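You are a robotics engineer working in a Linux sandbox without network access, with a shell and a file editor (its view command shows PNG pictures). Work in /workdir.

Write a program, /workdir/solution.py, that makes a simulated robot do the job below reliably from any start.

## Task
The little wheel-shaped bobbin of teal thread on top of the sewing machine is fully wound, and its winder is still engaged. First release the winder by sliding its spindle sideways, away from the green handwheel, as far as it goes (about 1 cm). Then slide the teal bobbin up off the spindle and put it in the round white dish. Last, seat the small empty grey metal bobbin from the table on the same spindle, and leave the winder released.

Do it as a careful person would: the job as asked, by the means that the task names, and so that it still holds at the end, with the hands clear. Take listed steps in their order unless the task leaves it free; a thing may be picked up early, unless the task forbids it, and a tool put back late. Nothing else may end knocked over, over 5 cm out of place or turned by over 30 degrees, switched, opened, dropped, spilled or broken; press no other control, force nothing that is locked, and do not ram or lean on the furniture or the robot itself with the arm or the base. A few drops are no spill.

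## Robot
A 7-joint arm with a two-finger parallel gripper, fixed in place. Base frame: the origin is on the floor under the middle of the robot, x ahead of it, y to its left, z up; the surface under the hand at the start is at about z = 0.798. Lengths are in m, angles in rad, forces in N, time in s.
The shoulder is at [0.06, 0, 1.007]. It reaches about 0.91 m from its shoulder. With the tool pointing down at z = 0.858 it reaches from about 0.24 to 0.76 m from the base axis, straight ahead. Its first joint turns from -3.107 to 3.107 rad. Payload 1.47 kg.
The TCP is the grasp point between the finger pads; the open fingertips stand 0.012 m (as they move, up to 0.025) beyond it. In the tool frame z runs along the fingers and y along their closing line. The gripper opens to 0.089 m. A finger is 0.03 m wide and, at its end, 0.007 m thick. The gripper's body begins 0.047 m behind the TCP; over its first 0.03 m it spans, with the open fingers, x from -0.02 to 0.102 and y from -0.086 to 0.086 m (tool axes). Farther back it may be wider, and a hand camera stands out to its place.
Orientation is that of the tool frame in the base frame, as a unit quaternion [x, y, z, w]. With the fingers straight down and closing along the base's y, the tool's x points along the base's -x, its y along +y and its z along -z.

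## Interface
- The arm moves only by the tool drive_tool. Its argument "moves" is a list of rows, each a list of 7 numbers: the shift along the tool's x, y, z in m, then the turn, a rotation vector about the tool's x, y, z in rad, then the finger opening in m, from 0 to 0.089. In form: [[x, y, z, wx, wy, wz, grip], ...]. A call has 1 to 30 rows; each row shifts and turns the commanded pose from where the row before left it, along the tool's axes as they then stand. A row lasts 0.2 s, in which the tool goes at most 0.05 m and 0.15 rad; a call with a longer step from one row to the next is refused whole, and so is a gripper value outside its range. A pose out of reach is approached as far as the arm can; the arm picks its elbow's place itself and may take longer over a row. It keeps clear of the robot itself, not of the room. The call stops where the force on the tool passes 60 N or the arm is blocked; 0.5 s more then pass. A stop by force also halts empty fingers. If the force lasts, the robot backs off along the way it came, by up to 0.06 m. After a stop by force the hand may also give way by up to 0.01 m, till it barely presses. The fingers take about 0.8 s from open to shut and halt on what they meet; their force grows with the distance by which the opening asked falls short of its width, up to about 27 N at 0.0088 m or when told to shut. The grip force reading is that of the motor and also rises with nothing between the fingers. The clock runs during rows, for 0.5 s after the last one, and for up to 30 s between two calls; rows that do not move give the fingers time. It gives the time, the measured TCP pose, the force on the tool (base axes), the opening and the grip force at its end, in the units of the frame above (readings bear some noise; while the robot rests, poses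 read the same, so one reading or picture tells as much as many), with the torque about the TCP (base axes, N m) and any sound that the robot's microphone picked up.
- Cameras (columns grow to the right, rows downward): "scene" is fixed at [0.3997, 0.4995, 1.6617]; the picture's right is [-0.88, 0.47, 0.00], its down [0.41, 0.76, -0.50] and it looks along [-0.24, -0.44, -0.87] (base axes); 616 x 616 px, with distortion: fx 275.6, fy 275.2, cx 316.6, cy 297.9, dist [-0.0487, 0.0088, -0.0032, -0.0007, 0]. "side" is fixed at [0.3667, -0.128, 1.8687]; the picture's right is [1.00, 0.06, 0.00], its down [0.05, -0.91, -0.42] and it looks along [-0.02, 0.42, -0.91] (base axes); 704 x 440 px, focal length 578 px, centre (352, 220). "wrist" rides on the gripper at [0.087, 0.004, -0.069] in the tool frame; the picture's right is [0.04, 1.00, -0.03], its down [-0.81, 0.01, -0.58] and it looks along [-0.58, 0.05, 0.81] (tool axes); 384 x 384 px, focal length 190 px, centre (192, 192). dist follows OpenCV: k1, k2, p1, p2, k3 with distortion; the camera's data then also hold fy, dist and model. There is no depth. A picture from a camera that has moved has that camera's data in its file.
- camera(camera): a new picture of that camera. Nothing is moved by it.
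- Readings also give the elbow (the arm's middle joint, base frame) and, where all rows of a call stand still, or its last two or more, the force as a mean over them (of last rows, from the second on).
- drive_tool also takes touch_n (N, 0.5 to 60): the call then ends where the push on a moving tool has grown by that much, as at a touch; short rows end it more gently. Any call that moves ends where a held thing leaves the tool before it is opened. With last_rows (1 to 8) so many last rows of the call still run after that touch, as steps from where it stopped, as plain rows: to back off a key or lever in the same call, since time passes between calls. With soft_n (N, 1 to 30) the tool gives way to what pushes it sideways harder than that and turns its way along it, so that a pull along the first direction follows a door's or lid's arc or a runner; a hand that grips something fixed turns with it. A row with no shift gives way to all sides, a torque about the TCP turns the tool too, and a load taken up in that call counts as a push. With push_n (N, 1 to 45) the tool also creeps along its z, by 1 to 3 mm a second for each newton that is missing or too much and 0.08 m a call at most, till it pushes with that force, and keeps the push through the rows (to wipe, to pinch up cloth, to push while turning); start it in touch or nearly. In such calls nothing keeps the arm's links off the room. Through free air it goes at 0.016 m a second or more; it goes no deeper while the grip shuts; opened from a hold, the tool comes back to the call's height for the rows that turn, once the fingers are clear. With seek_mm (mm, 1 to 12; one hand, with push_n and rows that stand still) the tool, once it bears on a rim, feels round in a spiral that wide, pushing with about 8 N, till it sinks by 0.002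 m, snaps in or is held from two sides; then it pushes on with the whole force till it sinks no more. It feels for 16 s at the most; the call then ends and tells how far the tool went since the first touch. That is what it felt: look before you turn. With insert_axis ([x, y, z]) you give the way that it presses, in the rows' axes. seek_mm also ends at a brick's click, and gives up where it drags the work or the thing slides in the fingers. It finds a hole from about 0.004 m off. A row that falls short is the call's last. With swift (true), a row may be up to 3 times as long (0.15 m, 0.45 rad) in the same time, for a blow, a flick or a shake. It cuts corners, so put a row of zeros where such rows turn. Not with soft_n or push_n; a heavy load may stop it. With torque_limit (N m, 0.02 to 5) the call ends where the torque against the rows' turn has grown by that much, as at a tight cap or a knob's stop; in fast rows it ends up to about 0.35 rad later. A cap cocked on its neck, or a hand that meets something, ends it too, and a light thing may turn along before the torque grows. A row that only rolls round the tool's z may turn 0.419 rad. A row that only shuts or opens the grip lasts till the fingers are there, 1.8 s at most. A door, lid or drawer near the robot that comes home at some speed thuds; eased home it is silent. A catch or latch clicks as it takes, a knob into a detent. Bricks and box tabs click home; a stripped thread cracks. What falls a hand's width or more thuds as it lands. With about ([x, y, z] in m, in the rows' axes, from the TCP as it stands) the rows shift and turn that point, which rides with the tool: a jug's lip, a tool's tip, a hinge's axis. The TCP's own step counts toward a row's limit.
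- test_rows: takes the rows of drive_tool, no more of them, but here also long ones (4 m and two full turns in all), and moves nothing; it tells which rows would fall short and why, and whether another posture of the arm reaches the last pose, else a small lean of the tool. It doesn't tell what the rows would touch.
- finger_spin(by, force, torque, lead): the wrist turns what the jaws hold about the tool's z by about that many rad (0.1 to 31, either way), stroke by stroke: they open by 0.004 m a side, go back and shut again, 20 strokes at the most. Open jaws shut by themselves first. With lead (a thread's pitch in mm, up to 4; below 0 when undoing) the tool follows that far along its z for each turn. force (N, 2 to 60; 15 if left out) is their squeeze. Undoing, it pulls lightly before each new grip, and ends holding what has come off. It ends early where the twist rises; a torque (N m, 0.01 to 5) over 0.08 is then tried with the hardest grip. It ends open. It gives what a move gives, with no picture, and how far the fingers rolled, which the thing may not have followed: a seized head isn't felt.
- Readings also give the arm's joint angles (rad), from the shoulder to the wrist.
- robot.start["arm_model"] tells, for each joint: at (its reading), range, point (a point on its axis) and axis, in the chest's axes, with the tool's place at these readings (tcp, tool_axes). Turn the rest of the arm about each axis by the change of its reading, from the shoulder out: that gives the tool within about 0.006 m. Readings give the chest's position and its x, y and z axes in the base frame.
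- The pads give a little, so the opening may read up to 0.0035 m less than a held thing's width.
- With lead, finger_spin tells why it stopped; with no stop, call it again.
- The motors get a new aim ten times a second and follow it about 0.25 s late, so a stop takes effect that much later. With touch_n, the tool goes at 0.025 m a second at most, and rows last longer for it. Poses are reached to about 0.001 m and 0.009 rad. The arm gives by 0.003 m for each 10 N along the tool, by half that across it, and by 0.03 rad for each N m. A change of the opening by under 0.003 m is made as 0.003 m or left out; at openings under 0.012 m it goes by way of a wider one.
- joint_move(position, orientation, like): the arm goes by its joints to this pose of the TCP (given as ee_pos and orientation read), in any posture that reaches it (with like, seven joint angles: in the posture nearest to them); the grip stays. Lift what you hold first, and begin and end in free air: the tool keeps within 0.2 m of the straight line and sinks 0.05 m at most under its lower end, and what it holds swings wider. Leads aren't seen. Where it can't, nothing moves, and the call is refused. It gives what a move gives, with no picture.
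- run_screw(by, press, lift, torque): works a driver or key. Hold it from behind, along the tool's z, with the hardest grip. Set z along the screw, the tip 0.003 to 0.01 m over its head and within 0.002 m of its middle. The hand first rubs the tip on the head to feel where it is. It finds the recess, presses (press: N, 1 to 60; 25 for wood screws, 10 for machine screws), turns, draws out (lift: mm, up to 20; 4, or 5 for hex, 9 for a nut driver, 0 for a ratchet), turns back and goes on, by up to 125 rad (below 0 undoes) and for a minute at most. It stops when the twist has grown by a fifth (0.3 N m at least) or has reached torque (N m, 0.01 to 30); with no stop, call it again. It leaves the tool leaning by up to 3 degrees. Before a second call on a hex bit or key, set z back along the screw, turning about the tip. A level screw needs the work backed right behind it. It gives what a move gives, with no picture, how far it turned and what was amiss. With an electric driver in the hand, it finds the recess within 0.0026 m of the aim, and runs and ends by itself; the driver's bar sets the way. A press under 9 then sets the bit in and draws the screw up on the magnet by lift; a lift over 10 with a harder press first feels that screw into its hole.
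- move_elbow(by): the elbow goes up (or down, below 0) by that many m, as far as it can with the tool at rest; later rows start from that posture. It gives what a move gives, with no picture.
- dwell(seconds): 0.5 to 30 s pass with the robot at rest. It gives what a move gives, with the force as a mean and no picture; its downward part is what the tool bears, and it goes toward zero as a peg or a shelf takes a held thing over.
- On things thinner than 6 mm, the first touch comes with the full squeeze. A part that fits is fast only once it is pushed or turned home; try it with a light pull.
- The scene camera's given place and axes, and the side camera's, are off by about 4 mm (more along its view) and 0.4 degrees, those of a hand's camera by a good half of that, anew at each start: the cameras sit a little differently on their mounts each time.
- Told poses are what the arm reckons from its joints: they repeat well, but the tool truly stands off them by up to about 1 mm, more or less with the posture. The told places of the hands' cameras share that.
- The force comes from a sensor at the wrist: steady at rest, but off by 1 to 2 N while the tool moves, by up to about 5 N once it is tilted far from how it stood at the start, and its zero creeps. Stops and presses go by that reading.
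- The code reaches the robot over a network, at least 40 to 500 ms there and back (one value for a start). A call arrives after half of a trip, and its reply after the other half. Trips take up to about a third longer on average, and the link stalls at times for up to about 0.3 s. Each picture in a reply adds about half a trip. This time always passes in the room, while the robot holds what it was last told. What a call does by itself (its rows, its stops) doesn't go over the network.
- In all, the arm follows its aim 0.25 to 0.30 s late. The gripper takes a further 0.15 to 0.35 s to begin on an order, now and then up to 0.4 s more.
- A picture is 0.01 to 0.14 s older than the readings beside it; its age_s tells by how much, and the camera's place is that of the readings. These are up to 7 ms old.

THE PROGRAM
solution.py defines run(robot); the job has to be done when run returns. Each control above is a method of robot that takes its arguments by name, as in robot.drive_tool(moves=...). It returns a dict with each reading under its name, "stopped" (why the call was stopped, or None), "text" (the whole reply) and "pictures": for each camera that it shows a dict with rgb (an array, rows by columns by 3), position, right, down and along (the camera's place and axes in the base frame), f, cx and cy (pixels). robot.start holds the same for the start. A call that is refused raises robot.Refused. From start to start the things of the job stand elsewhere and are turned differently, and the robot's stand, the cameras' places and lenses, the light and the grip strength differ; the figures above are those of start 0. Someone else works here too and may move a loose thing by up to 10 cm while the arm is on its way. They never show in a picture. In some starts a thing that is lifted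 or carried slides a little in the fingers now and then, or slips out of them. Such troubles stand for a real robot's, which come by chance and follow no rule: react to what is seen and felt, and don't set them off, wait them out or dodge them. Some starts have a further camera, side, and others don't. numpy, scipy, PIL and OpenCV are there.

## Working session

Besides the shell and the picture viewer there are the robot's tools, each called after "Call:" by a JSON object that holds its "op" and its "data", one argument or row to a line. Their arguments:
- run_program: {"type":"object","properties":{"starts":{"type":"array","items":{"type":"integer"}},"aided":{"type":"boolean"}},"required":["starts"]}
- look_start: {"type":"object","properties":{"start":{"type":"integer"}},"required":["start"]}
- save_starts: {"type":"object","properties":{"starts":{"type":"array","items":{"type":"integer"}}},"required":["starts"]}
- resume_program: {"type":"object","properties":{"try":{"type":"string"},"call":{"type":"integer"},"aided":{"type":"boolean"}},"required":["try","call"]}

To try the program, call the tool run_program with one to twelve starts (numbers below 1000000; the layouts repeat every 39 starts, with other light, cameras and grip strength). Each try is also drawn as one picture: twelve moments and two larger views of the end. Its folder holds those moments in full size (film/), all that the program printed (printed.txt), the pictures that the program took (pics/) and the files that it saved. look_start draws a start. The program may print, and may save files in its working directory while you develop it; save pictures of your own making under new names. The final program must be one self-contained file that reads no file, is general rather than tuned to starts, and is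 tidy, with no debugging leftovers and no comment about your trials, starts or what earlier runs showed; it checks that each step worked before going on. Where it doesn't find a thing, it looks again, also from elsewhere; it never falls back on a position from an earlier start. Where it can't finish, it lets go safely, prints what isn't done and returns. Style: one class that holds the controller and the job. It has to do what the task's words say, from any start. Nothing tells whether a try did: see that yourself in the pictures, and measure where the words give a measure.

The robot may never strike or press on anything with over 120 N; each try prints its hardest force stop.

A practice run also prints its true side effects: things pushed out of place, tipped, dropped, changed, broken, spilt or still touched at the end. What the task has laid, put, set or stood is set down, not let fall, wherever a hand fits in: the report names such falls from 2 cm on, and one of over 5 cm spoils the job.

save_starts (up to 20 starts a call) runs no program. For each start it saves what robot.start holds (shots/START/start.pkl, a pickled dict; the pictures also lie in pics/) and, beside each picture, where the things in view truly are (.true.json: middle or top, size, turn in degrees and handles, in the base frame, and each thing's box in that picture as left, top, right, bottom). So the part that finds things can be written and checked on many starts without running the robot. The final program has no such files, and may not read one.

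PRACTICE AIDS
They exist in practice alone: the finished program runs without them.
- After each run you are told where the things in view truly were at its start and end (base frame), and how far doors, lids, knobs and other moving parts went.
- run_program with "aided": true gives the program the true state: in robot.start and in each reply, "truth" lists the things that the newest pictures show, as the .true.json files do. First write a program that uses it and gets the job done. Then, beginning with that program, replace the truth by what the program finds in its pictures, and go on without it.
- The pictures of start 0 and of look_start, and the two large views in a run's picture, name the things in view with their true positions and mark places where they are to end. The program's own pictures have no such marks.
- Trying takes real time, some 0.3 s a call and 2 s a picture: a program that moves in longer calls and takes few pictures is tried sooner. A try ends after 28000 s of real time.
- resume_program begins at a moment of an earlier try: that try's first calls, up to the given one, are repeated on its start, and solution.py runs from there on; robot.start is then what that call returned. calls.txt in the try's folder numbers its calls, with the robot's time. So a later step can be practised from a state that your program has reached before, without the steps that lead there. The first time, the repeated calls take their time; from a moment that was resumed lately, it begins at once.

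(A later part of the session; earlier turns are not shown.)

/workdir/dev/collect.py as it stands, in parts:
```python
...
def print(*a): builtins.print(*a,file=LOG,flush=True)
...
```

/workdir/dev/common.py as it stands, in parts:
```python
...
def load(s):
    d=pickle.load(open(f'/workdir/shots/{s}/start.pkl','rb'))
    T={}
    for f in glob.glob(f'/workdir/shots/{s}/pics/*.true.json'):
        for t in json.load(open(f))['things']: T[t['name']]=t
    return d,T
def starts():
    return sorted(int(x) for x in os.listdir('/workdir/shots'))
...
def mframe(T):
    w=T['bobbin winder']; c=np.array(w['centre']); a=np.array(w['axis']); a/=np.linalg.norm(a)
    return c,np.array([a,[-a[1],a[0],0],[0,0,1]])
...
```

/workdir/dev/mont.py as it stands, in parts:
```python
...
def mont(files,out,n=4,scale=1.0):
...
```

```bash
cd /workdir/dev; cat > vis.py <<'E'
import cv2
import numpy as np
UP = np.array([0.0, 0.0, 1.0])

class V:
    RIM, HOLE, HEIGHT = 0.0103, 0.0031, 0.0117
    DISC, DISC_THICK, PIN = 0.012, 0.0035, 0.018

    @staticmethod
    def prepare(picture):
        rgb = cv2.GaussianBlur(picture["rgb"].astype(np.float32), (0, 0), 0.6)
        grey = rgb.mean(axis=2)
        unclipped = rgb.max(axis=2) < 250
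        white = np.median(rgb[unclipped & (grey >= np.percentile(grey[unclipped], 75))], axis=0)
        red, green, blue = np.moveaxis(np.log(rgb / white + 0.05), 2, 0)
        lit = np.clip(grey / white.mean() / 0.1 - 1, 0, 1)
        sage = lit * np.clip(np.minimum((green - red - 0.06) / 0.1, (green - blue + 0.16) / 0.1), 0, 1)
        return dict(picture, shade=np.log(grey + 15), green=sage,
                    teal=np.clip((np.minimum(green, blue) - red - 0.2) / 0.25, 0, 1) * (blue - green < 0.3),
                    pale=np.clip(grey / white.mean() / 0.25 - 1.6, 0, 1) * (1 - sage),
                    dark=np.clip(2.5 - grey / white.mean() / 0.2, 0, 1),
                    brown=np.clip((red - green - 0.2) / 0.1, 0, 1))

    @staticmethod
    def sample(view, layer, points):
        offset = (points - view["position"]).astype(np.float32)
        x, y, depth = (offset @ np.float32(view[axis]) for axis in ("right", "down", "along"))
        depth = np.maximum(depth, 1e-3)
        x, y = np.clip(x / depth, -2, 2), np.clip(y / depth, -2, 2)
        if view.get("dist") is not None:
            k1, k2, p1, p2, k3 = map(float, view["dist"])
            rr = x * x + y * y
            gain = 1 + rr * (k1 + rr * (k2 + rr * k3))
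            x, y = (x * gain + 2 * p1 * x * y + p2 * (rr + 2 * x * x),
                    y * gain + 2 * p2 * x * y + p1 * (rr + 2 * y * y))
        pixel = [view["cy"] - 0.5 + view.get("fy", view["f"]) * y, view["cx"] - 0.5 + view["f"] * x]
        from scipy.ndimage import map_coordinates
        return map_coordinates(view[layer], pixel, order=1, cval=0.0)

    @staticmethod
    def grid(*axes):
        return np.stack(np.meshgrid(*axes, indexing="ij"), axis=-1).reshape(-1, len(axes))

    @staticmethod
    def ring(count):
        angle = np.arange(count) * 2 * np.pi / count
        return np.c_[np.cos(angle), np.sin(angle), np.zeros(count)]

    def search(self, score, centre, span, step, rounds=3):
        span, step = np.array(span, float), np.array(step, float)
        for _ in range(rounds):
            counts = np.round(span / step)
            trials = centre + self.grid(*(np.arange(-n, n + 1) * s for n, s in zip(counts, step)))
            values = np.concatenate([score(trials[i:i + 5000]) for i in range(0, len(trials), 5000)])
            centre = trials[np.argmax(values)]
            span, step = np.minimum(span, 1.4 * step), step / 3
        return centre, values.max()

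    def machine_score(self, views, height):
        marks = (("green", 1.0, self.grid((-0.295, -0.265, -0.235), (-0.035, 0.005, 0.045), (-0.01, -0.11))),
                 ("green", 0.6, self.grid((0.068,), (-0.025, 0.003, 0.031), (-0.04, -0.08))),
                 ("green", 0.2, self.grid((-0.02, 0.0), (-0.07,), (-0.067,))),
                 ("pale", 0.6, self.grid((-0.2, -0.16, -0.04, 0.035), (-0.03, 0.03), (-0.005,))),
                 ("dark", 0.3, np.array([[-0.092, 0.025, 0.015], [0.0, 0.0, 0.0]])))
        def score(poses):
            along = np.c_[np.cos(poses[:, 2]), np.sin(poses[:, 2]), np.zeros(len(poses))]
            axes = np.stack([along, np.cross(UP, along), along * 0 + UP], axis=1)
            origin = np.c_[poses[:, :2], np.full(len(poses), height)][:, None]
            return sum(weight * self.sample(view, layer, origin + points @ axes).mean(axis=1)
                       for layer, weight, points in marks for view in views) / len(views)
        return score

    def flange_score(self, views):
        radii = np.array([0.0019, 0.0048, self.RIM - 0.002, self.RIM - 0.0009, self.RIM + 0.0011])
        pattern = radii[:, None, None] * self.ring(16)
        def score(centres):
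            total = 0
            for view in views:
                hole, hub, face, inner, outer = np.moveaxis(self.sample(view, "shade", centres[:, None, None] + pattern), 1, 0)
                depth = np.tanh((hub - hole) / 0.35)
                spot = (depth.mean(axis=1) + np.sort(depth, axis=1)[:, 3]) / 2
                edge = np.tanh(np.abs(inner - outer) / 0.2).mean(axis=1)
                clutter = np.tanh(np.abs(hub - face) / 0.3).mean(axis=1)
                total = total + spot + edge - clutter
            return total / len(views)
        return score

    def disc_score(self, views, gap):
        spokes = self.ring(48)
        def score(centres):
            total = 0
            for view in views:
                toward = (view["position"] - centres.mean(axis=0)) * [1, 1, 0]
                near = spokes @ toward > self.DISC
                free = spokes @ toward > -0.9 * np.linalg.norm(toward)
                outline = centres[:, None] + (self.DISC * spokes - np.outer(near, self.DISC_THICK * UP))[free]
                step = (self.sample(view, "shade", outline + gap * spokes[free]) - self.sample(view, "shade", outline - gap * spokes[free]))
                total = total + np.tanh(step).mean(axis=1)
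            return total / len(views)
        return score

    def dish_score(self, views, height):
        spokes = self.ring(40)
        sideways = np.cross(UP, spokes)
        def score(circles):
            total = 0
            rim = np.c_[circles[:, :2], np.full(len(circles), height)][:, None] + circles[:, 2, None, None] * spokes
            for view in views:
                across, along = (np.abs(self.sample(view, "shade", rim + 0.002 * way) - self.sample(view, "shade", rim - 0.002 * way)) for way in (spokes, sideways))
                total = total + ((across - along) / (across + along + 0.03)).mean(axis=1)
            return total / len(views)
        return score
E
cat > t1.py <<'E'
from common import *; from vis import *; import time
np.set_printoptions(precision=1,suppress=True,linewidth=200)
v=V()
def err(p,T):
    c,R=mframe(T); return np.r_[1000*R[:2,:2]@(p[:2]-c[:2]),(np.degrees(p[2]-np.arctan2(R[0,1],R[0,0]))+180)%360-180]
for s in starts():
    d,T=load(s); W={k:v.prepare(p) for k,p in d['pictures'].items()}; o=[]; t=time.time()
    for ks in (('scene','wrist'),('scene','wrist','side')):
        p,q=v.search(v.machine_score([W[k] for k in ks],1.073),[0.06,0,0],[0.8,0.8,np.pi],[0.025,0.025,0.1]); o+=[err(p,T),'%.2f'%q]
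    f=glob.glob(f'../runs/00[67]_start{s}/log.pkl')
    if f:
        e=pickle.load(open(f[0],'rb'))[0]
        p,q=v.search(v.machine_score([v.prepare(e['pic'])],1.073),p,[0.15,0.15,0.6],[0.01,0.01,0.04]); o+=[err(p,T),'%.2f'%q]
    print(s,*o,round(time.time()-t))
E
python3 t1.py
```

```text
0 [ 1.2 -1.3  1.7] 2.02 [3.  0.8 0.4] 2.14 3
1 [11.2  6.5  3.9] 1.93 [ 3.7 -1.7  2.6] 1.98 [-3.1 -7.5 -0.2] 1.97 3
2 [ 6.9 10.4  2.9] 1.90 [5.2 0.6 1. ] 1.94 [-0.4  4.4 -1. ] 2.00 3
3 [ 8.2 -2.7 -1.5] 2.01 [ 8.2 -2.7 -0.9] 2.10 [-1.9 -8.4 -0.4] 1.96 3
4 [ 10.3 -12.5  -1.6] 1.64 [ 1.5 -5.6  0.3] 1.75 [-2.1 -8.4 -0.5] 2.00 3
5 [-3.5  7.9  7.7] 1.95 [ 2.3 -3.1  1.4] 2.02 [-2.  -8.7  0.1] 2.03 3
6 [4.3 1.3 0.5] 1.94 [-5.6 -0.4 -1.4] 2.07 [-3.3 -4.4 -0.4] 2.06 3
7 [-1.4 -4.3  1.2] 1.85 [-1.5 -0.4  1.9] 1.61 [ 4.   0.4 -0.4] 2.00 3
8 [ 1.  -2.9  1.8] 1.41 [-4.6 -0.2 -0.1] 1.72 [ 2.   2.1 -0.6] 1.99 2
9 [  0.7 -18.5   5.9] 1.67 [-3.4 -2.8  2.1] 1.77 [-1.1  4.3  0.3] 1.95 2
10 [4.5 0.1 2.1] 1.53 [-3.4 -3.9  0.2] 1.73 [ 4.5  2.5 -0.8] 2.01 2
11 [-0.7  7.6  5.5] 1.23 [-0.4  3.7  0.4] 1.31 [ 3.1 -0.8 -1.3] 1.90 2
12 [ 3.8 -1.3  0.1] 1.99 [-0.1 -1.8  0.8] 2.04 [1.8 2.4 1.3] 2.05 2
13 [ 8.2 -6.7 -2.6] 1.72 [-0.1 -3.6  0.6] 1.92 [-0.1 -3.6 -0.2] 2.01 3
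14 [ 6.6 -2.   1.9] 1.55 [1.1 4.3 1.9] 1.79 2
15 [-6.5  8.8  2.2] 1.97 [-0.5  7.2  0.3] 2.04 2
16 [ 3.7 -1.   0.9] 1.82 [ 4.1  2.9 -0.4] 1.99 3
17 [ 5.6  3.9 -1. ] 1.32 [-1.8 -9.1 -2.3] 1.63 3
18 [14.3 12.9  0.7] 1.09 [ 2.1 10.3  2.6] 1.45 2
19 [-4.  17.8  4.1] 1.72 [-3.5  9.9  0.9] 1.85 3
20 [ 2.6 -1.6  1.8] 1.67 [ 2.8 -5.5  2.5] 1.83 2
21 [ 3.5 23.3  5.6] 1.97 [-0.2  1.2  0.5] 2.05 2
22 [ 6.3 -7.5  0.5] 1.12 [ 6.3 -7.5 -0.1] 1.48 [ -1.7 -10.2   0.4] 2.10 3
23 [-0.6  0.3  2.2] 2.12 [-0.8 -3.6  1.6] 2.22 3
24 [3.5 0.2 2.1] 1.93 [1.5 2.1 1.5] 1.81 3
25 [-1.8 -6.4  5.4] 2.08 [ 3.2 -0.4  2.2] 2.13 3
26 [ 3.3 -4.9  3.1] 1.91 [-1.5  2.4  1.2] 2.00 3
```

```bash
cd /workdir; ls; ls dev; ls runs; cat dev/common.py; cat dev/vis.py; cat dev/t1.py
```

```text
dev
pics
runs
shots
solution.py
start0
a.png
b.png
base.py
collect.py
common.py
geo.py
m_scene_0.png
m_scene_1.png
m_scene_2.png
m_side_0.png
m_side_1.png
m_side_2.png
m_wrist_0.png
m_wrist_1.png
m_wrist_2.png
mont.py
t1.py
vis.py
003_start0
004_start0
005_start0
006_start1
006_start22
007_start10
007_start11
007_start12
007_start13
007_start2
007_start3
007_start4
007_start5
007_start6
007_start7
007_start8
007_start9
008_start6
009_start2
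010_start6
011_start6
012_start6
import pickle, json, glob, os, numpy as np, cv2
def load(s):
    d=pickle.load(open(f'/workdir/shots/{s}/start.pkl','rb'))
    T={}
    for f in glob.glob(f'/workdir/shots/{s}/pics/*.true.json'):
        for t in json.load(open(f))['things']: T[t['name']]=t
    return d,T
def starts():
    return sorted(int(x) for x in os.listdir('/workdir/shots'))
def loadpic(f):
    c=json.load(open(f.replace('.png','.json')))
    c={k:(np.array(v) if isinstance(v,list) else v) for k,v in c.items()}
    c['rgb']=cv2.imread(f)[:,:,::-1].copy(); return c
def proj(c,P):
    d=np.asarray(P,float)-c['position']; z=d@c['along']; x=d@c['right']/z; y=d@c['down']/z
    if c.get('dist') is not None:
        k1,k2,p1,p2,k3=c['dist']; r=x*x+y*y; g=1+r*(k1+r*(k2+r*k3))
        x,y=x*g+2*p1*x*y+p2*(r+2*x*x),y*g+p1*(r+2*y*y)+2*p2*x*y
    return np.stack([c['cx']+c['f']*x-.5,c['cy']+c.get('fy',c['f'])*y-.5],-1)
def mframe(T):
    w=T['bobbin winder']; c=np.array(w['centre']); a=np.array(w['axis']); a/=np.linalg.norm(a)
    return c,np.array([a,[-a[1],a[0],0],[0,0,1]])
def box(lo,hi):
    L=[]
    for ax in range(3):
        o=[i for i in range(3) if i!=ax]
        for u in (lo,hi):
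            for v in (lo,hi):
                p=np.zeros((2,3)); p[:,ax]=lo[ax],hi[ax]; p[:,o[0]]=u[o[0]]; p[:,o[1]]=v[o[1]]; L.append(p)
    return L
def circ(c,r,ax=2):
    t=np.linspace(0,2*np.pi,60); o=[i for i in range(3) if i!=ax]; p=np.tile(np.array(c,float),(60,1)); p[:,o[0]]+=r*np.cos(t); p[:,o[1]]+=r*np.sin(t); return [p]
def overlay(c,lines,ctr=None,h=None,size=500,gam=0.8):
    H,W=c['rgb'].shape[:2]
    u=np.array([W/2,H/2]) if ctr is None else proj(c,ctr); h=h or max(H,W)/2
    k=size/(2*h); M=np.array([[k,0,size/2-k*u[0]],[0,k,size/2-k*u[1]]])
    im=cv2.warpAffine((255*(c['rgb'][:,:,::-1]/255.)**gam).astype(np.uint8),M,(size,size),flags=cv2.INTER_CUBIC)
    for l in lines:
        q=proj(c,l)*k+M[:,2]; cv2.polylines(im,[np.int32(q*16)],False,(0,0,255),1,cv2.LINE_AA,4)
    return im
import cv2
import numpy as np
UP = np.array([0.0, 0.0, 1.0])

class V:
    RIM, HOLE, HEIGHT = 0.0103, 0.0031, 0.0117
    DISC, DISC_THICK, PIN = 0.012, 0.0035, 0.018

    @staticmethod
    def prepare(picture):
        rgb = cv2.GaussianBlur(picture["rgb"].astype(np.float32), (0, 0), 0.6)
        grey = rgb.mean(axis=2)
        unclipped = rgb.max(axis=2) < 250
        white = np.median(rgb[unclipped & (grey >= np.percentile(grey[unclipped], 75))], axis=0)
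        red, green, blue = np.moveaxis(np.log(rgb / white + 0.05), 2, 0)
        lit = np.clip(grey / white.mean() / 0.1 - 1, 0, 1)
        sage = lit * np.clip(np.minimum((green - red - 0.06) / 0.1, (green - blue + 0.16) / 0.1), 0, 1)
        return dict(picture, shade=np.log(grey + 15), green=sage,
                    teal=np.clip((np.minimum(green, blue) - red - 0.2) / 0.25, 0, 1) * (blue - green < 0.3),
                    pale=np.clip(grey / white.mean() / 0.25 - 1.6, 0, 1) * (1 - sage),
                    dark=np.clip(2.5 - grey / white.mean() / 0.2, 0, 1),
                    brown=np.clip((red - green - 0.2) / 0.1, 0, 1))

    @staticmethod
    def sample(view, layer, points):
        offset = (points - view["position"]).astype(np.float32)
        x, y, depth = (offset @ np.float32(view[axis]) for axis in ("right", "down", "along"))
        depth = np.maximum(depth, 1e-3)
        x, y = np.clip(x / depth, -2, 2), np.clip(y / depth, -2, 2)
        if view.get("dist") is not None:
            k1, k2, p1, p2, k3 = map(float, view["dist"])
            rr = x * x + y * y
            gain = 1 + rr * (k1 + rr * (k2 + rr * k3))
            x, y = (x * gain + 2 * p1 * x * y + p2 * (rr + 2 * x * x),
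                    y * gain + 2 * p2 * x * y + p1 * (rr + 2 * y * y))
        pixel = [view["cy"] - 0.5 + view.get("fy", view["f"]) * y, view["cx"] - 0.5 + view["f"] * x]
        from scipy.ndimage import map_coordinates
        return map_coordinates(view[layer], pixel, order=1, cval=0.0)

    @staticmethod
    def grid(*axes):
        return np.stack(np.meshgrid(*axes, indexing="ij"), axis=-1).reshape(-1, len(axes))

    @staticmethod
    def ring(count):
        angle = np.arange(count) * 2 * np.pi / count
        return np.c_[np.cos(angle), np.sin(angle), np.zeros(count)]

    def search(self, score, centre, span, step, rounds=3):
        span, step = np.array(span, float), np.array(step, float)
        for _ in range(rounds):
            counts = np.round(span / step)
            trials = centre + self.grid(*(np.arange(-n, n + 1) * s for n, s in zip(counts, step)))
            values = np.concatenate([score(trials[i:i + 5000]) for i in range(0, len(trials), 5000)])
            centre = trials[np.argmax(values)]
            span, step = np.minimum(span, 1.4 * step), step / 3
        return centre, values.max()

    def machine_score(self, views, height):
        marks = (("green", 1.0, self.grid((-0.295, -0.265, -0.235), (-0.035, 0.005, 0.045), (-0.01, -0.11))),
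                 ("green", 0.6, self.grid((0.068,), (-0.025, 0.003, 0.031), (-0.04, -0.08))),
                 ("green", 0.2, self.grid((-0.02, 0.0), (-0.07,), (-0.067,))),
                 ("pale", 0.6, self.grid((-0.2, -0.16, -0.04, 0.035), (-0.03, 0.03), (-0.005,))),
                 ("dark", 0.3, np.array([[-0.092, 0.025, 0.015], [0.0, 0.0, 0.0]])))
        def score(poses):
            along = np.c_[np.cos(poses[:, 2]), np.sin(poses[:, 2]), np.zeros(len(poses))]
            axes = np.stack([along, np.cross(UP, along), along * 0 + UP], axis=1)
            origin = np.c_[poses[:, :2], np.full(len(poses), height)][:, None]
            return sum(weight * self.sample(view, layer, origin + points @ axes).mean(axis=1)
                       for layer, weight, points in marks for view in views) / len(views)
        return score

    def flange_score(self, views):
        radii = np.array([0.0019, 0.0048, self.RIM - 0.002, self.RIM - 0.0009, self.RIM + 0.0011])
        pattern = radii[:, None, None] * self.ring(16)
        def score(centres):
            total = 0
            for view in views:
                hole, hub, face, inner, outer = np.moveaxis(self.sample(view, "shade", centres[:, None, None] + pattern), 1, 0)
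                depth = np.tanh((hub - hole) / 0.35)
                spot = (depth.mean(axis=1) + np.sort(depth, axis=1)[:, 3]) / 2
                edge = np.tanh(np.abs(inner - outer) / 0.2).mean(axis=1)
                clutter = np.tanh(np.abs(hub - face) / 0.3).mean(axis=1)
                total = total + spot + edge - clutter
            return total / len(views)
        return score

    def disc_score(self, views, gap):
        spokes = self.ring(48)
        def score(centres):
            total = 0
            for view in views:
                toward = (view["position"] - centres.mean(axis=0)) * [1, 1, 0]
                near = spokes @ toward > self.DISC
                free = spokes @ toward > -0.9 * np.linalg.norm(toward)
                outline = centres[:, None] + (self.DISC * spokes - np.outer(near, self.DISC_THICK * UP))[free]
                step = (self.sample(view, "shade", outline + gap * spokes[free]) - self.sample(view, "shade", outline - gap * spokes[free]))
                total = total + np.tanh(step).mean(axis=1)
            return total / len(views)
        return score

    def dish_score(self, views, height):
        spokes = self.ring(40)
        sideways = np.cross(UP, spokes)
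        def score(circles):
            total = 0
            rim = np.c_[circles[:, :2], np.full(len(circles), height)][:, None] + circles[:, 2, None, None] * spokes
            for view in views:
                across, along = (np.abs(self.sample(view, "shade", rim + 0.002 * way) - self.sample(view, "shade", rim - 0.002 * way)) for way in (spokes, sideways))
                total = total + ((across - along) / (across + along + 0.03)).mean(axis=1)
            return total / len(views)
        return score
from common import *; from vis import *; import time
np.set_printoptions(precision=1,suppress=True,linewidth=200)
v=V()
def err(p,T):
    c,R=mframe(T); return np.r_[1000*R[:2,:2]@(p[:2]-c[:2]),(np.degrees(p[2]-np.arctan2(R[0,1],R[0,0]))+180)%360-180]
for s in starts():
    d,T=load(s); W={k:v.prepare(p) for k,p in d['pictures'].items()}; o=[]; t=time.time()
    for ks in (('scene','wrist'),('scene','wrist','side')):
        p,q=v.search(v.machine_score([W[k] for k in ks],1.073),[0.06,0,0],[0.8,0.8,np.pi],[0.025,0.025,0.1]); o+=[err(p,T),'%.2f'%q]
    f=glob.glob(f'../runs/00[67]_start{s}/log.pkl')
    if f:
        e=pickle.load(open(f[0],'rb'))[0]
        p,q=v.search(v.machine_score([v.prepare(e['pic'])],1.073),p,[0.15,0.15,0.6],[0.01,0.01,0.04]); o+=[err(p,T),'%.2f'%q]
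    print(s,*o,round(time.time()-t))
```

```bash
cd /workdir; cat dev/collect.py; cat dev/mont.py; nproc; free -g
```

```text
import numpy as np, cv2, pickle
from scipy.optimize import least_squares
from scipy.spatial.transform import Rotation
np.set_printoptions(precision=4,suppress=True,linewidth=200)
UP=np.array([0,0,1.])
import builtins
LOG=open('log.txt','w')
def print(*a): builtins.print(*a,file=LOG,flush=True)
class J:
    TIP=0.025
    def __init__(s,robot):
        s.robot=robot; s.T={}; s.log=[]; s.read(robot.start); s.grip=0.089
        s.shoulder=np.array(robot.start['chest position'])+robot.start['arm_model']['point'][0]
        w=robot.start['pictures']['wrist']
        s.eye=s.axes.T@(w['position']-s.tip); al=s.axes.T@w['along']; s.pitch=np.arctan2(-al[0],al[2])
    def truth(s,o):
        for t in o.get('truth') or []:
            if t['name']=='sorting dish' and 'top' not in t: s.T['dish2']=t
            else: s.T[t['name']]=t
    def read(s,o):
        s.o=o; s.axes=Rotation.from_quat(o['orientation']).as_matrix(); s.tcp=np.array(o['ee_pos']); s.tip=s.tcp+s.TIP*s.axes[:,2]; s.truth(o)
    def frame(s,h,t):
        x=np.array([np.cos(h),np.sin(h),0]); return np.c_[x,np.cross(-UP,x),-UP]@Rotation.from_rotvec([0,t,0]).as_matrix()
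    def move(s,tip,h=None,t=None,step=0.03,hold=0,**kw):
        h=s.h if h is None else h; t=s.t if t is None else t
        n=int(max(np.linalg.norm(tip-s.tip)/step,np.hypot(h-s.h,t-s.t)/0.12))+1
        p,R=s.tcp,s.axes; rows=[]
        for k in np.arange(1,n+1)/n:
            R2=s.frame(s.h+k*(h-s.h),s.t+k*(t-s.t)); p2=s.tip+k*(tip-s.tip)-s.TIP*R2[:,2]
            rows.append(np.r_[R.T@(p2-p),Rotation.from_matrix(R.T@R2).as_rotvec(),s.grip].tolist()); p,R=p2,R2
        s.h,s.t=h,t; rows+=[[0,0,0,0,0,0,s.grip]]*hold
        for i in range(0,len(rows),30):
            s.read(s.robot.drive_tool(moves=rows[i:i+30],**kw))
            if s.o['stopped']: break
        print(' mv t',s.o['t'],s.tip,'err',np.round(1000*(s.tip-tip),1),'F',s.o['force'],'op',s.o['opening'],s.o['finger_force'],(s.o['stopped'] or '')[:150] if not 'as much as' in (s.o['stopped'] or '') else 'touch', s.o['joint angles'],[l for l in s.o['text'].split('\n') if 'sound' in l or 'short' in l])
        return s.o['stopped']
    def settle(s,tip,tol=0.0004):
        for i in range(5):
            s.move(tip if i==0 else s.tip+0.5*(tip-s.tip),step=0.003,hold=2); print('SETTLE',i,np.round(1000*(s.tip-tip),1))
            if np.linalg.norm((tip-s.tip)[:2])<tol: break
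    def jaws(s,g):
        s.grip=g; s.read(s.robot.drive_tool(moves=[[0,0,0,0,0,0,g]])); print(' jaws',s.o['opening'],s.o['finger_force'],s.o['force'])
    def pic(s,tag,cam='wrist'):
        o=s.robot.camera(camera=cam); s.truth(o); p=o['pictures'][cam]
        s.log.append(dict(tag=tag,pic=p,T=dict(s.T),seen=[t['name'] for t in o['truth']],tip=s.tip,axes=s.axes,opening=s.o['opening']))
        print('PIC',tag,*[(n,np.round(1000*s.axes.T@(s.T[n]['centre']-s.tip),1) if np.linalg.norm(s.T[n]['centre']-s.tip)<0.025 else s.T[n]['centre'],s.T[n]['tilt']) for n in('bobbin','empty bobbin')],s.dish(),s.T['bobbin winder']['now'])
    def dish(s):
        if 'sorting dish' in s.T: return np.array(s.T['sorting dish']['top'])
        return np.array(s.T['dish2']['centre'])-0.012*UP
    def jm(s,tip,h,t):
        m=s.robot.start['arm_model']; R=s.frame(h,t); p=tip-s.TIP*R[:,2]
        def f(q):
            pp=np.array(m['tcp']); RR=np.array(m['tool_axes']).T
            for i in range(6,-1,-1):
                T=Rotation.from_rotvec(np.array(m['axis'][i])*(q[i]-m['at'][i])).as_matrix(); pp=m['point'][i]+T@(pp-m['point'][i]); RR=T@RR
            return np.r_[pp+s.robot.start['chest position']-p,0.3*Rotation.from_matrix(RR.T@R).as_rotvec(),0.05*q[2]]
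        d=p-s.shoulder
        q=least_squares(f,[np.arctan2(d[1],d[0]),0,0,1.2,0,2.2,0]).x
        s.read(s.robot.joint_move(position=p.tolist(),orientation=Rotation.from_matrix(R).as_quat().tolist(),like=q.tolist())); s.h,s.t=h,t
        print('jm',q,s.o['joint angles'],s.o['stopped'],s.o['t'])
    def viewpose(s,eye,angle):
        t=s.pitch-angle; return s.c+np.array(eye)@s.M-s.frame(s.H,t)@s.eye,s.H,t
    def heading(s,target,lean,dish):
        best=[]
        hand=np.array([[x,y,z,r] for x,ys,z,r in ((0,(-.016,.016),-.012,.015),(0,(-.025,.025),-.035,.018),(0,(-.05,0,.05),-.09,.03),(.085,(0,),-.095,.028),(0,(0,),-.15,.062),(0,(0,),-.21,.05),(0,(0,),-.27,.055)) for y in ys])
        for k in np.linspace(-2.6,2.6,27):
            d=target-s.shoulder; h=np.arctan2(d[1],d[0])+k; R=s.frame(h,lean)
            P=target+hand[:,:3]@R.T; Q=(P-s.c)@s.M.T; cl=[]
            for lo,hi in (((-.34,-.087,-1),(.055,.087,-.205)),((-.31,-.05,-1),(.055,.06,0)),((-.06,-.085,-1),(.08,.06,0))):
                cl.append((np.linalg.norm(Q-np.clip(Q,lo,hi),axis=1)-hand[:,3]).min())
            if dish:
                D=s.dish(); cl.append((np.hypot(np.maximum(np.linalg.norm((P-D)[:,:2],axis=1)-0.062,0),np.maximum(P[:,2]-D[2]-0.03,0))-hand[:,3]).min())
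                b=s.T.get('felt dusting block')
                if b:
                    Q=(P-b['centre'])@Rotation.from_euler('z',b['yaw'],degrees=True).as_matrix(); hs=np.array(b['size'])/2
                    cl.append((np.linalg.norm(Q-np.clip(Q,-hs,hs),axis=1)-hand[:,3]).min())
            best.append((min(min(cl),0.02)-0.001*abs(k),h,k))
        print('heading',max(best)); return max(best)[1]
    def run(s):
        w=s.T['bobbin winder']; s.c=c=np.array(w['centre']); a=np.array(w['axis']); a/=np.linalg.norm(a); b=np.cross(UP,a); s.M=np.array([a,b,UP]); s.H=np.arctan2(b[1],b[0])
        table=c[2]-0.275; high=c[2]+0.075
        s.jm(*s.viewpose((-0.09,-0.06,0.32),0.05)); s.pic('over')
        s.move(*s.viewpose((0.12,-0.17,0.16),0.3)); s.pic('table')
        s.move(*s.viewpose((-0.06,-0.17,0.16),0.3)); s.pic('table')
        s.move(np.r_[s.tip[:2],high+0.03])
        for lean in np.arange(0,0.4,0.02):
            wr=c+0.05*UP-s.frame(s.H,lean)@[0.076,0,0.272]
            if np.linalg.norm(wr-s.shoulder)<0.638: break
        print('lean',lean)
        s.grip=0.036
        s.move(c+0.09*UP-0.05*b,s.H,lean); s.pic('teal0')
        s.move(c+0.04*UP-0.045*b); s.pic('teal1')
        s.move(c+0.035*UP); s.pic('teal2')
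        s.settle(c+0.025*UP)
        s.move(c+0.0065*UP,step=0.003,touch_n=3); s.pic('teal3')
        s.jaws(0); s.pic('tealheld')
        t0=s.tip
        s.move(s.tip-0.026*a,step=0.001,touch_n=8); print('slid',(t0-s.tip)@a)
        s.move(s.tip+0.03*UP,step=0.002,touch_n=20); s.pic('bare0')
        sp=c-0.012*a
        s.move(np.r_[s.tip[:2],high])
        if s.lost(): return
        d=s.dish(); s.move(np.r_[d[:2],high],s.heading(d,0,False),0); s.pic('dish0')
        if s.lost(): return
        d=s.dish(); s.move(np.r_[d[:2],high],s.heading(d,0,False),0)
        s.move(d+0.13*UP); s.pic('dish1')
        if s.lost(): return
        d=s.dish(); s.move(d+0.06*UP); s.pic('dish2')
        d=s.dish(); s.move(d+0.06*UP)
        s.move(d+0.015*UP); s.move(d-0.01*UP,step=0.001,touch_n=2.5)
        if s.lost(): return
        s.jaws(0.028); s.move(d+0.06*UP); s.pic('indish0'); s.grip=0.034; s.move(d+0.13*UP); s.pic('indish1')
        s.move(np.r_[s.tip[:2],high])
        for i in range(3):
            e=np.array(s.T['empty bobbin']['centre'])-0.006*UP
            s.move(np.r_[e[:2],high],s.heading(e,lean,True),lean); s.pic('empty0')
            s.move(e+0.14*UP); s.pic('empty1')
            s.move(e+0.05*UP); s.pic('empty2')
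            if np.linalg.norm(np.array(s.T['empty bobbin']['centre'])-e)<0.008: break
            builtins.print('MOVED'); s.move(np.r_[s.tip[:2],high])
        s.move(e+0.018*UP); s.move(e-0.01*UP,step=0.001,touch_n=2.5); print('table touch',s.tip[2]-e[2]); s.move(s.tip+0.0007*UP); s.pic('empty3')
        s.jaws(0); s.pic('held0')
        s.move(s.tip+0.03*UP,step=0.01); s.pic('held1')
        if s.lost(): return
        s.move(np.r_[s.tip[:2],high])
        if s.lost(): return
        s.move(np.r_[(sp-0.045*b)[:2],high],s.H,lean)
        if s.lost(): return
        s.move(sp+0.03*UP-0.045*b); s.pic('bare1')
        s.move(sp+0.03*UP-0.02*b+0.035*a); s.pic('bare2')
        s.move(sp+0.034*UP); s.pic('bare3')
        if s.lost(): return
        off=np.array(s.T['empty bobbin']['centre'])-0.006*UP-s.tip
        s.settle(sp+0.023*UP-off); s.pic('held2')
        s.move(sp+0.011*UP-off,step=0.0007,touch_n=3); print('first stop',s.tip+off-sp)
        s.move(s.tip-0.028*UP,step=0.001,touch_n=12); print('second stop',s.tip+off-sp); s.pic('on')
        s.move(s.tip+0.001*UP)
        s.move(s.tip-0.015*a,step=0.001,touch_n=6)
        s.jaws(0.03); q=s.tip+off*[1,1,0]
        s.move(q+0.026*UP); s.pic('seat0'); s.jaws(0.013); s.settle(q+0.023*UP)
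        s.move(q-0.005*UP,step=0.001,touch_n=12); print('press',s.tip-sp)
        s.move(q+0.035*UP); s.jaws(0.036); s.pic('seat1')
        s.move(q+0.04*UP-0.045*b); s.pic('seat2')
        s.move(c+0.17*UP-0.2*b)
    def lost(s):
        if s.o['opening']<0.008 or (s.o['stopped'] and 'as much as' not in s.o['stopped']):
            builtins.print('LOST',s.o['stopped'],s.o['t'],s.tip); print('LOST',s.o['text']); s.pic('lost'); s.grip=0.089
            s.move(np.r_[s.tip[:2],s.c[2]+0.1])
            s.move(*s.viewpose((0.12,-0.17,0.2),0.3)); s.pic('lost')
            s.move(*s.viewpose((-0.09,-0.06,0.32),0.05)); s.pic('lost'); s.pic('lost','scene'); s.pic('lost','side')
            return True
def run(robot):
    j=J(robot)
    try: j.run()
    finally: pickle.dump(j.log,open('log.pkl','wb'))
import sys,cv2,numpy as np,os
def mont(files,out,n=4,scale=1.0):
    ims=[]
    for f in files:
        im=cv2.imread(f) if isinstance(f,str) else f
        if scale!=1: im=cv2.resize(im,None,fx=scale,fy=scale,interpolation=cv2.INTER_CUBIC if scale>1 else cv2.INTER_AREA)
        if ims and im.shape!=ims[0].shape: im=cv2.resize(im,ims[0].shape[1::-1])
        if isinstance(f,str): cv2.putText(im,os.path.basename(f)[:3],(5,20),0,0.6,(0,255,255),2)
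        ims.append(im)
    while len(ims)%n: ims.append(np.zeros_like(ims[0]))
    cv2.imwrite(out,np.vstack([np.hstack(ims[i:i+n]) for i in range(0,len(ims),n)]))
if __name__=='__main__':
    mont(sys.argv[4:],sys.argv[1],int(sys.argv[2]),float(sys.argv[3]))
2
               total        used        free      shared  buff/cache   available
Mem:               3           0           3           0           0           3
Swap:              0           0           0
```

```bash
cd /workdir/dev; cat > show.py <<'E'
import sys,pickle; from common import *; from mont import mont
L=pickle.load(open(glob.glob(f'../runs/00[67]_start{sys.argv[1]}/log.pkl')[0],'rb'))
ims=[]
for e in L:
    im=e['pic']['rgb'][:,:,::-1].copy(); cv2.putText(im,e['tag'],(5,20),0,0.7,(0,255,255),2); ims.append(im)
mont(ims,'a.png',6,0.85)
print([e['tag'] for e in L]); print({k:v for k,v in L[0]['pic'].items() if k!='rgb'})
for n,t in L[0]['T'].items(): print(t)
E
python3 show.py 3
```

```text
['over', 'table', 'table', 'teal0', 'teal1', 'teal2', 'teal3', 'tealheld', 'bare0', 'dish0', 'dish1', 'dish2', 'indish0', 'indish1', 'empty0', 'empty1', 'empty2', 'empty3', 'held0', 'held1', 'bare1', 'bare2', 'bare3', 'held2', 'on', 'seat0', 'seat1', 'seat2']
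{'position': array([0.4179, 0.3537, 1.3994]), 'right': array([ 0.7331, -0.6798,  0.0191]), 'down': array([-0.6797, -0.7315,  0.054 ]), 'along': array([-0.0227, -0.0526, -0.9983]), 'f': 216.8, 'cx': 192.0, 'cy': 192.0, 'age_s': 0.091}
{'name': 'bobbin winder', 'centre': [0.523, 0.33, 1.079], 'handles': [[0.523, 0.33, 1.087]], 'moves': 'slides', 'axis': [0.69, -0.72, 0.0], 'now': 0.012, 'shut_open': [0.0, 0.012]}
{'name': 'bobbin', 'centre': [0.523, 0.33, 1.093], 'size': [0.021, 0.021, 0.012], 'yaw': -46.0, 'tilt': 7, 'foot_top_z': [1.086, 1.099]}
{'name': 'sorting dish', 'top': [0.371, 0.219, 0.811], 'size': [0.056, 0.056], 'yaw': 50.0}
{'name': 'empty bobbin', 'centre': [0.475, 0.138, 0.81], 'size': [0.021, 0.021, 0.012], 'yaw': 118.0, 'tilt': 0, 'foot_top_z': [0.805, 0.816]}
{'name': 'bobbin winder spindle', 'top': [0.523, 0.33, 1.079], 'size': [0.024, 0.024], 'yaw': -46.0}
{'name': 'spool of thread', 'centre': [0.477, 0.413, 1.106], 'size': [0.031, 0.031, 0.05], 'yaw': -46.0, 'tilt': 0, 'foot_top_z': [1.081, 1.131]}
{'name': 'stitch length dial', 'centre': [0.466, 0.289, 1.013], 'handles': [[0.461, 0.284, 1.013]], 'moves': 'turns', 'axis': [0.72, 0.69, 0.0], 'pivot': [0.471, 0.293, 1.013], 'now': -30.0, 'shut_open': [-90.0, 90.0]}
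{'name': 'sew key', 'centre': [0.447, 0.313, 0.927], 'handles': [[0.445, 0.311, 0.927]], 'moves': 'slides', 'axis': [0.72, 0.69, 0.0], 'now': -0.0, 'shut_open': [0.0, 0.003]}
{'name': 'sewing machine', 'centre': [0.425, 0.432, 0.968], 'size': [0.39, 0.17, 0.326], 'yaw': -46.0, 'tilt': 0, 'foot_top_z': [0.805, 1.131]}
{'name': 'reverse key', 'centre': [0.468, 0.292, 0.927], 'handles': [[0.466, 0.289, 0.927]], 'moves': 'slides', 'axis': [0.72, 0.69, 0.0], 'now': -0.0, 'shut_open': [0.0, 0.003]}
{'name': 'bobbin cover', 'centre': [0.307, 0.485, 0.876], 'handles': [[0.297, 0.475, 0.878]], 'moves': 'slides', 'axis': [-0.72, -0.69, 0.0], 'now': 0.0, 'shut_open': [0.0, 0.038]}
{'name': 'handwheel', 'centre': [0.571, 0.285, 1.02], 'handles': [[0.572, 0.284, 1.02]], 'moves': 'turns', 'axis': [0.69, -0.72, 0.0], 'pivot': [0.562, 0.294, 1.02], 'now': -0.0, 'shut_open': [0.0, 360.0]}
{'name': 'sewing machine power key', 'centre': [0.49, 0.269, 0.927], 'handles': [[0.488, 0.266, 0.927]], 'moves': 'slides', 'axis': [0.72, 0.69, 0.0], 'now': -0.0, 'shut_open': [0.0, 0.003]}
```

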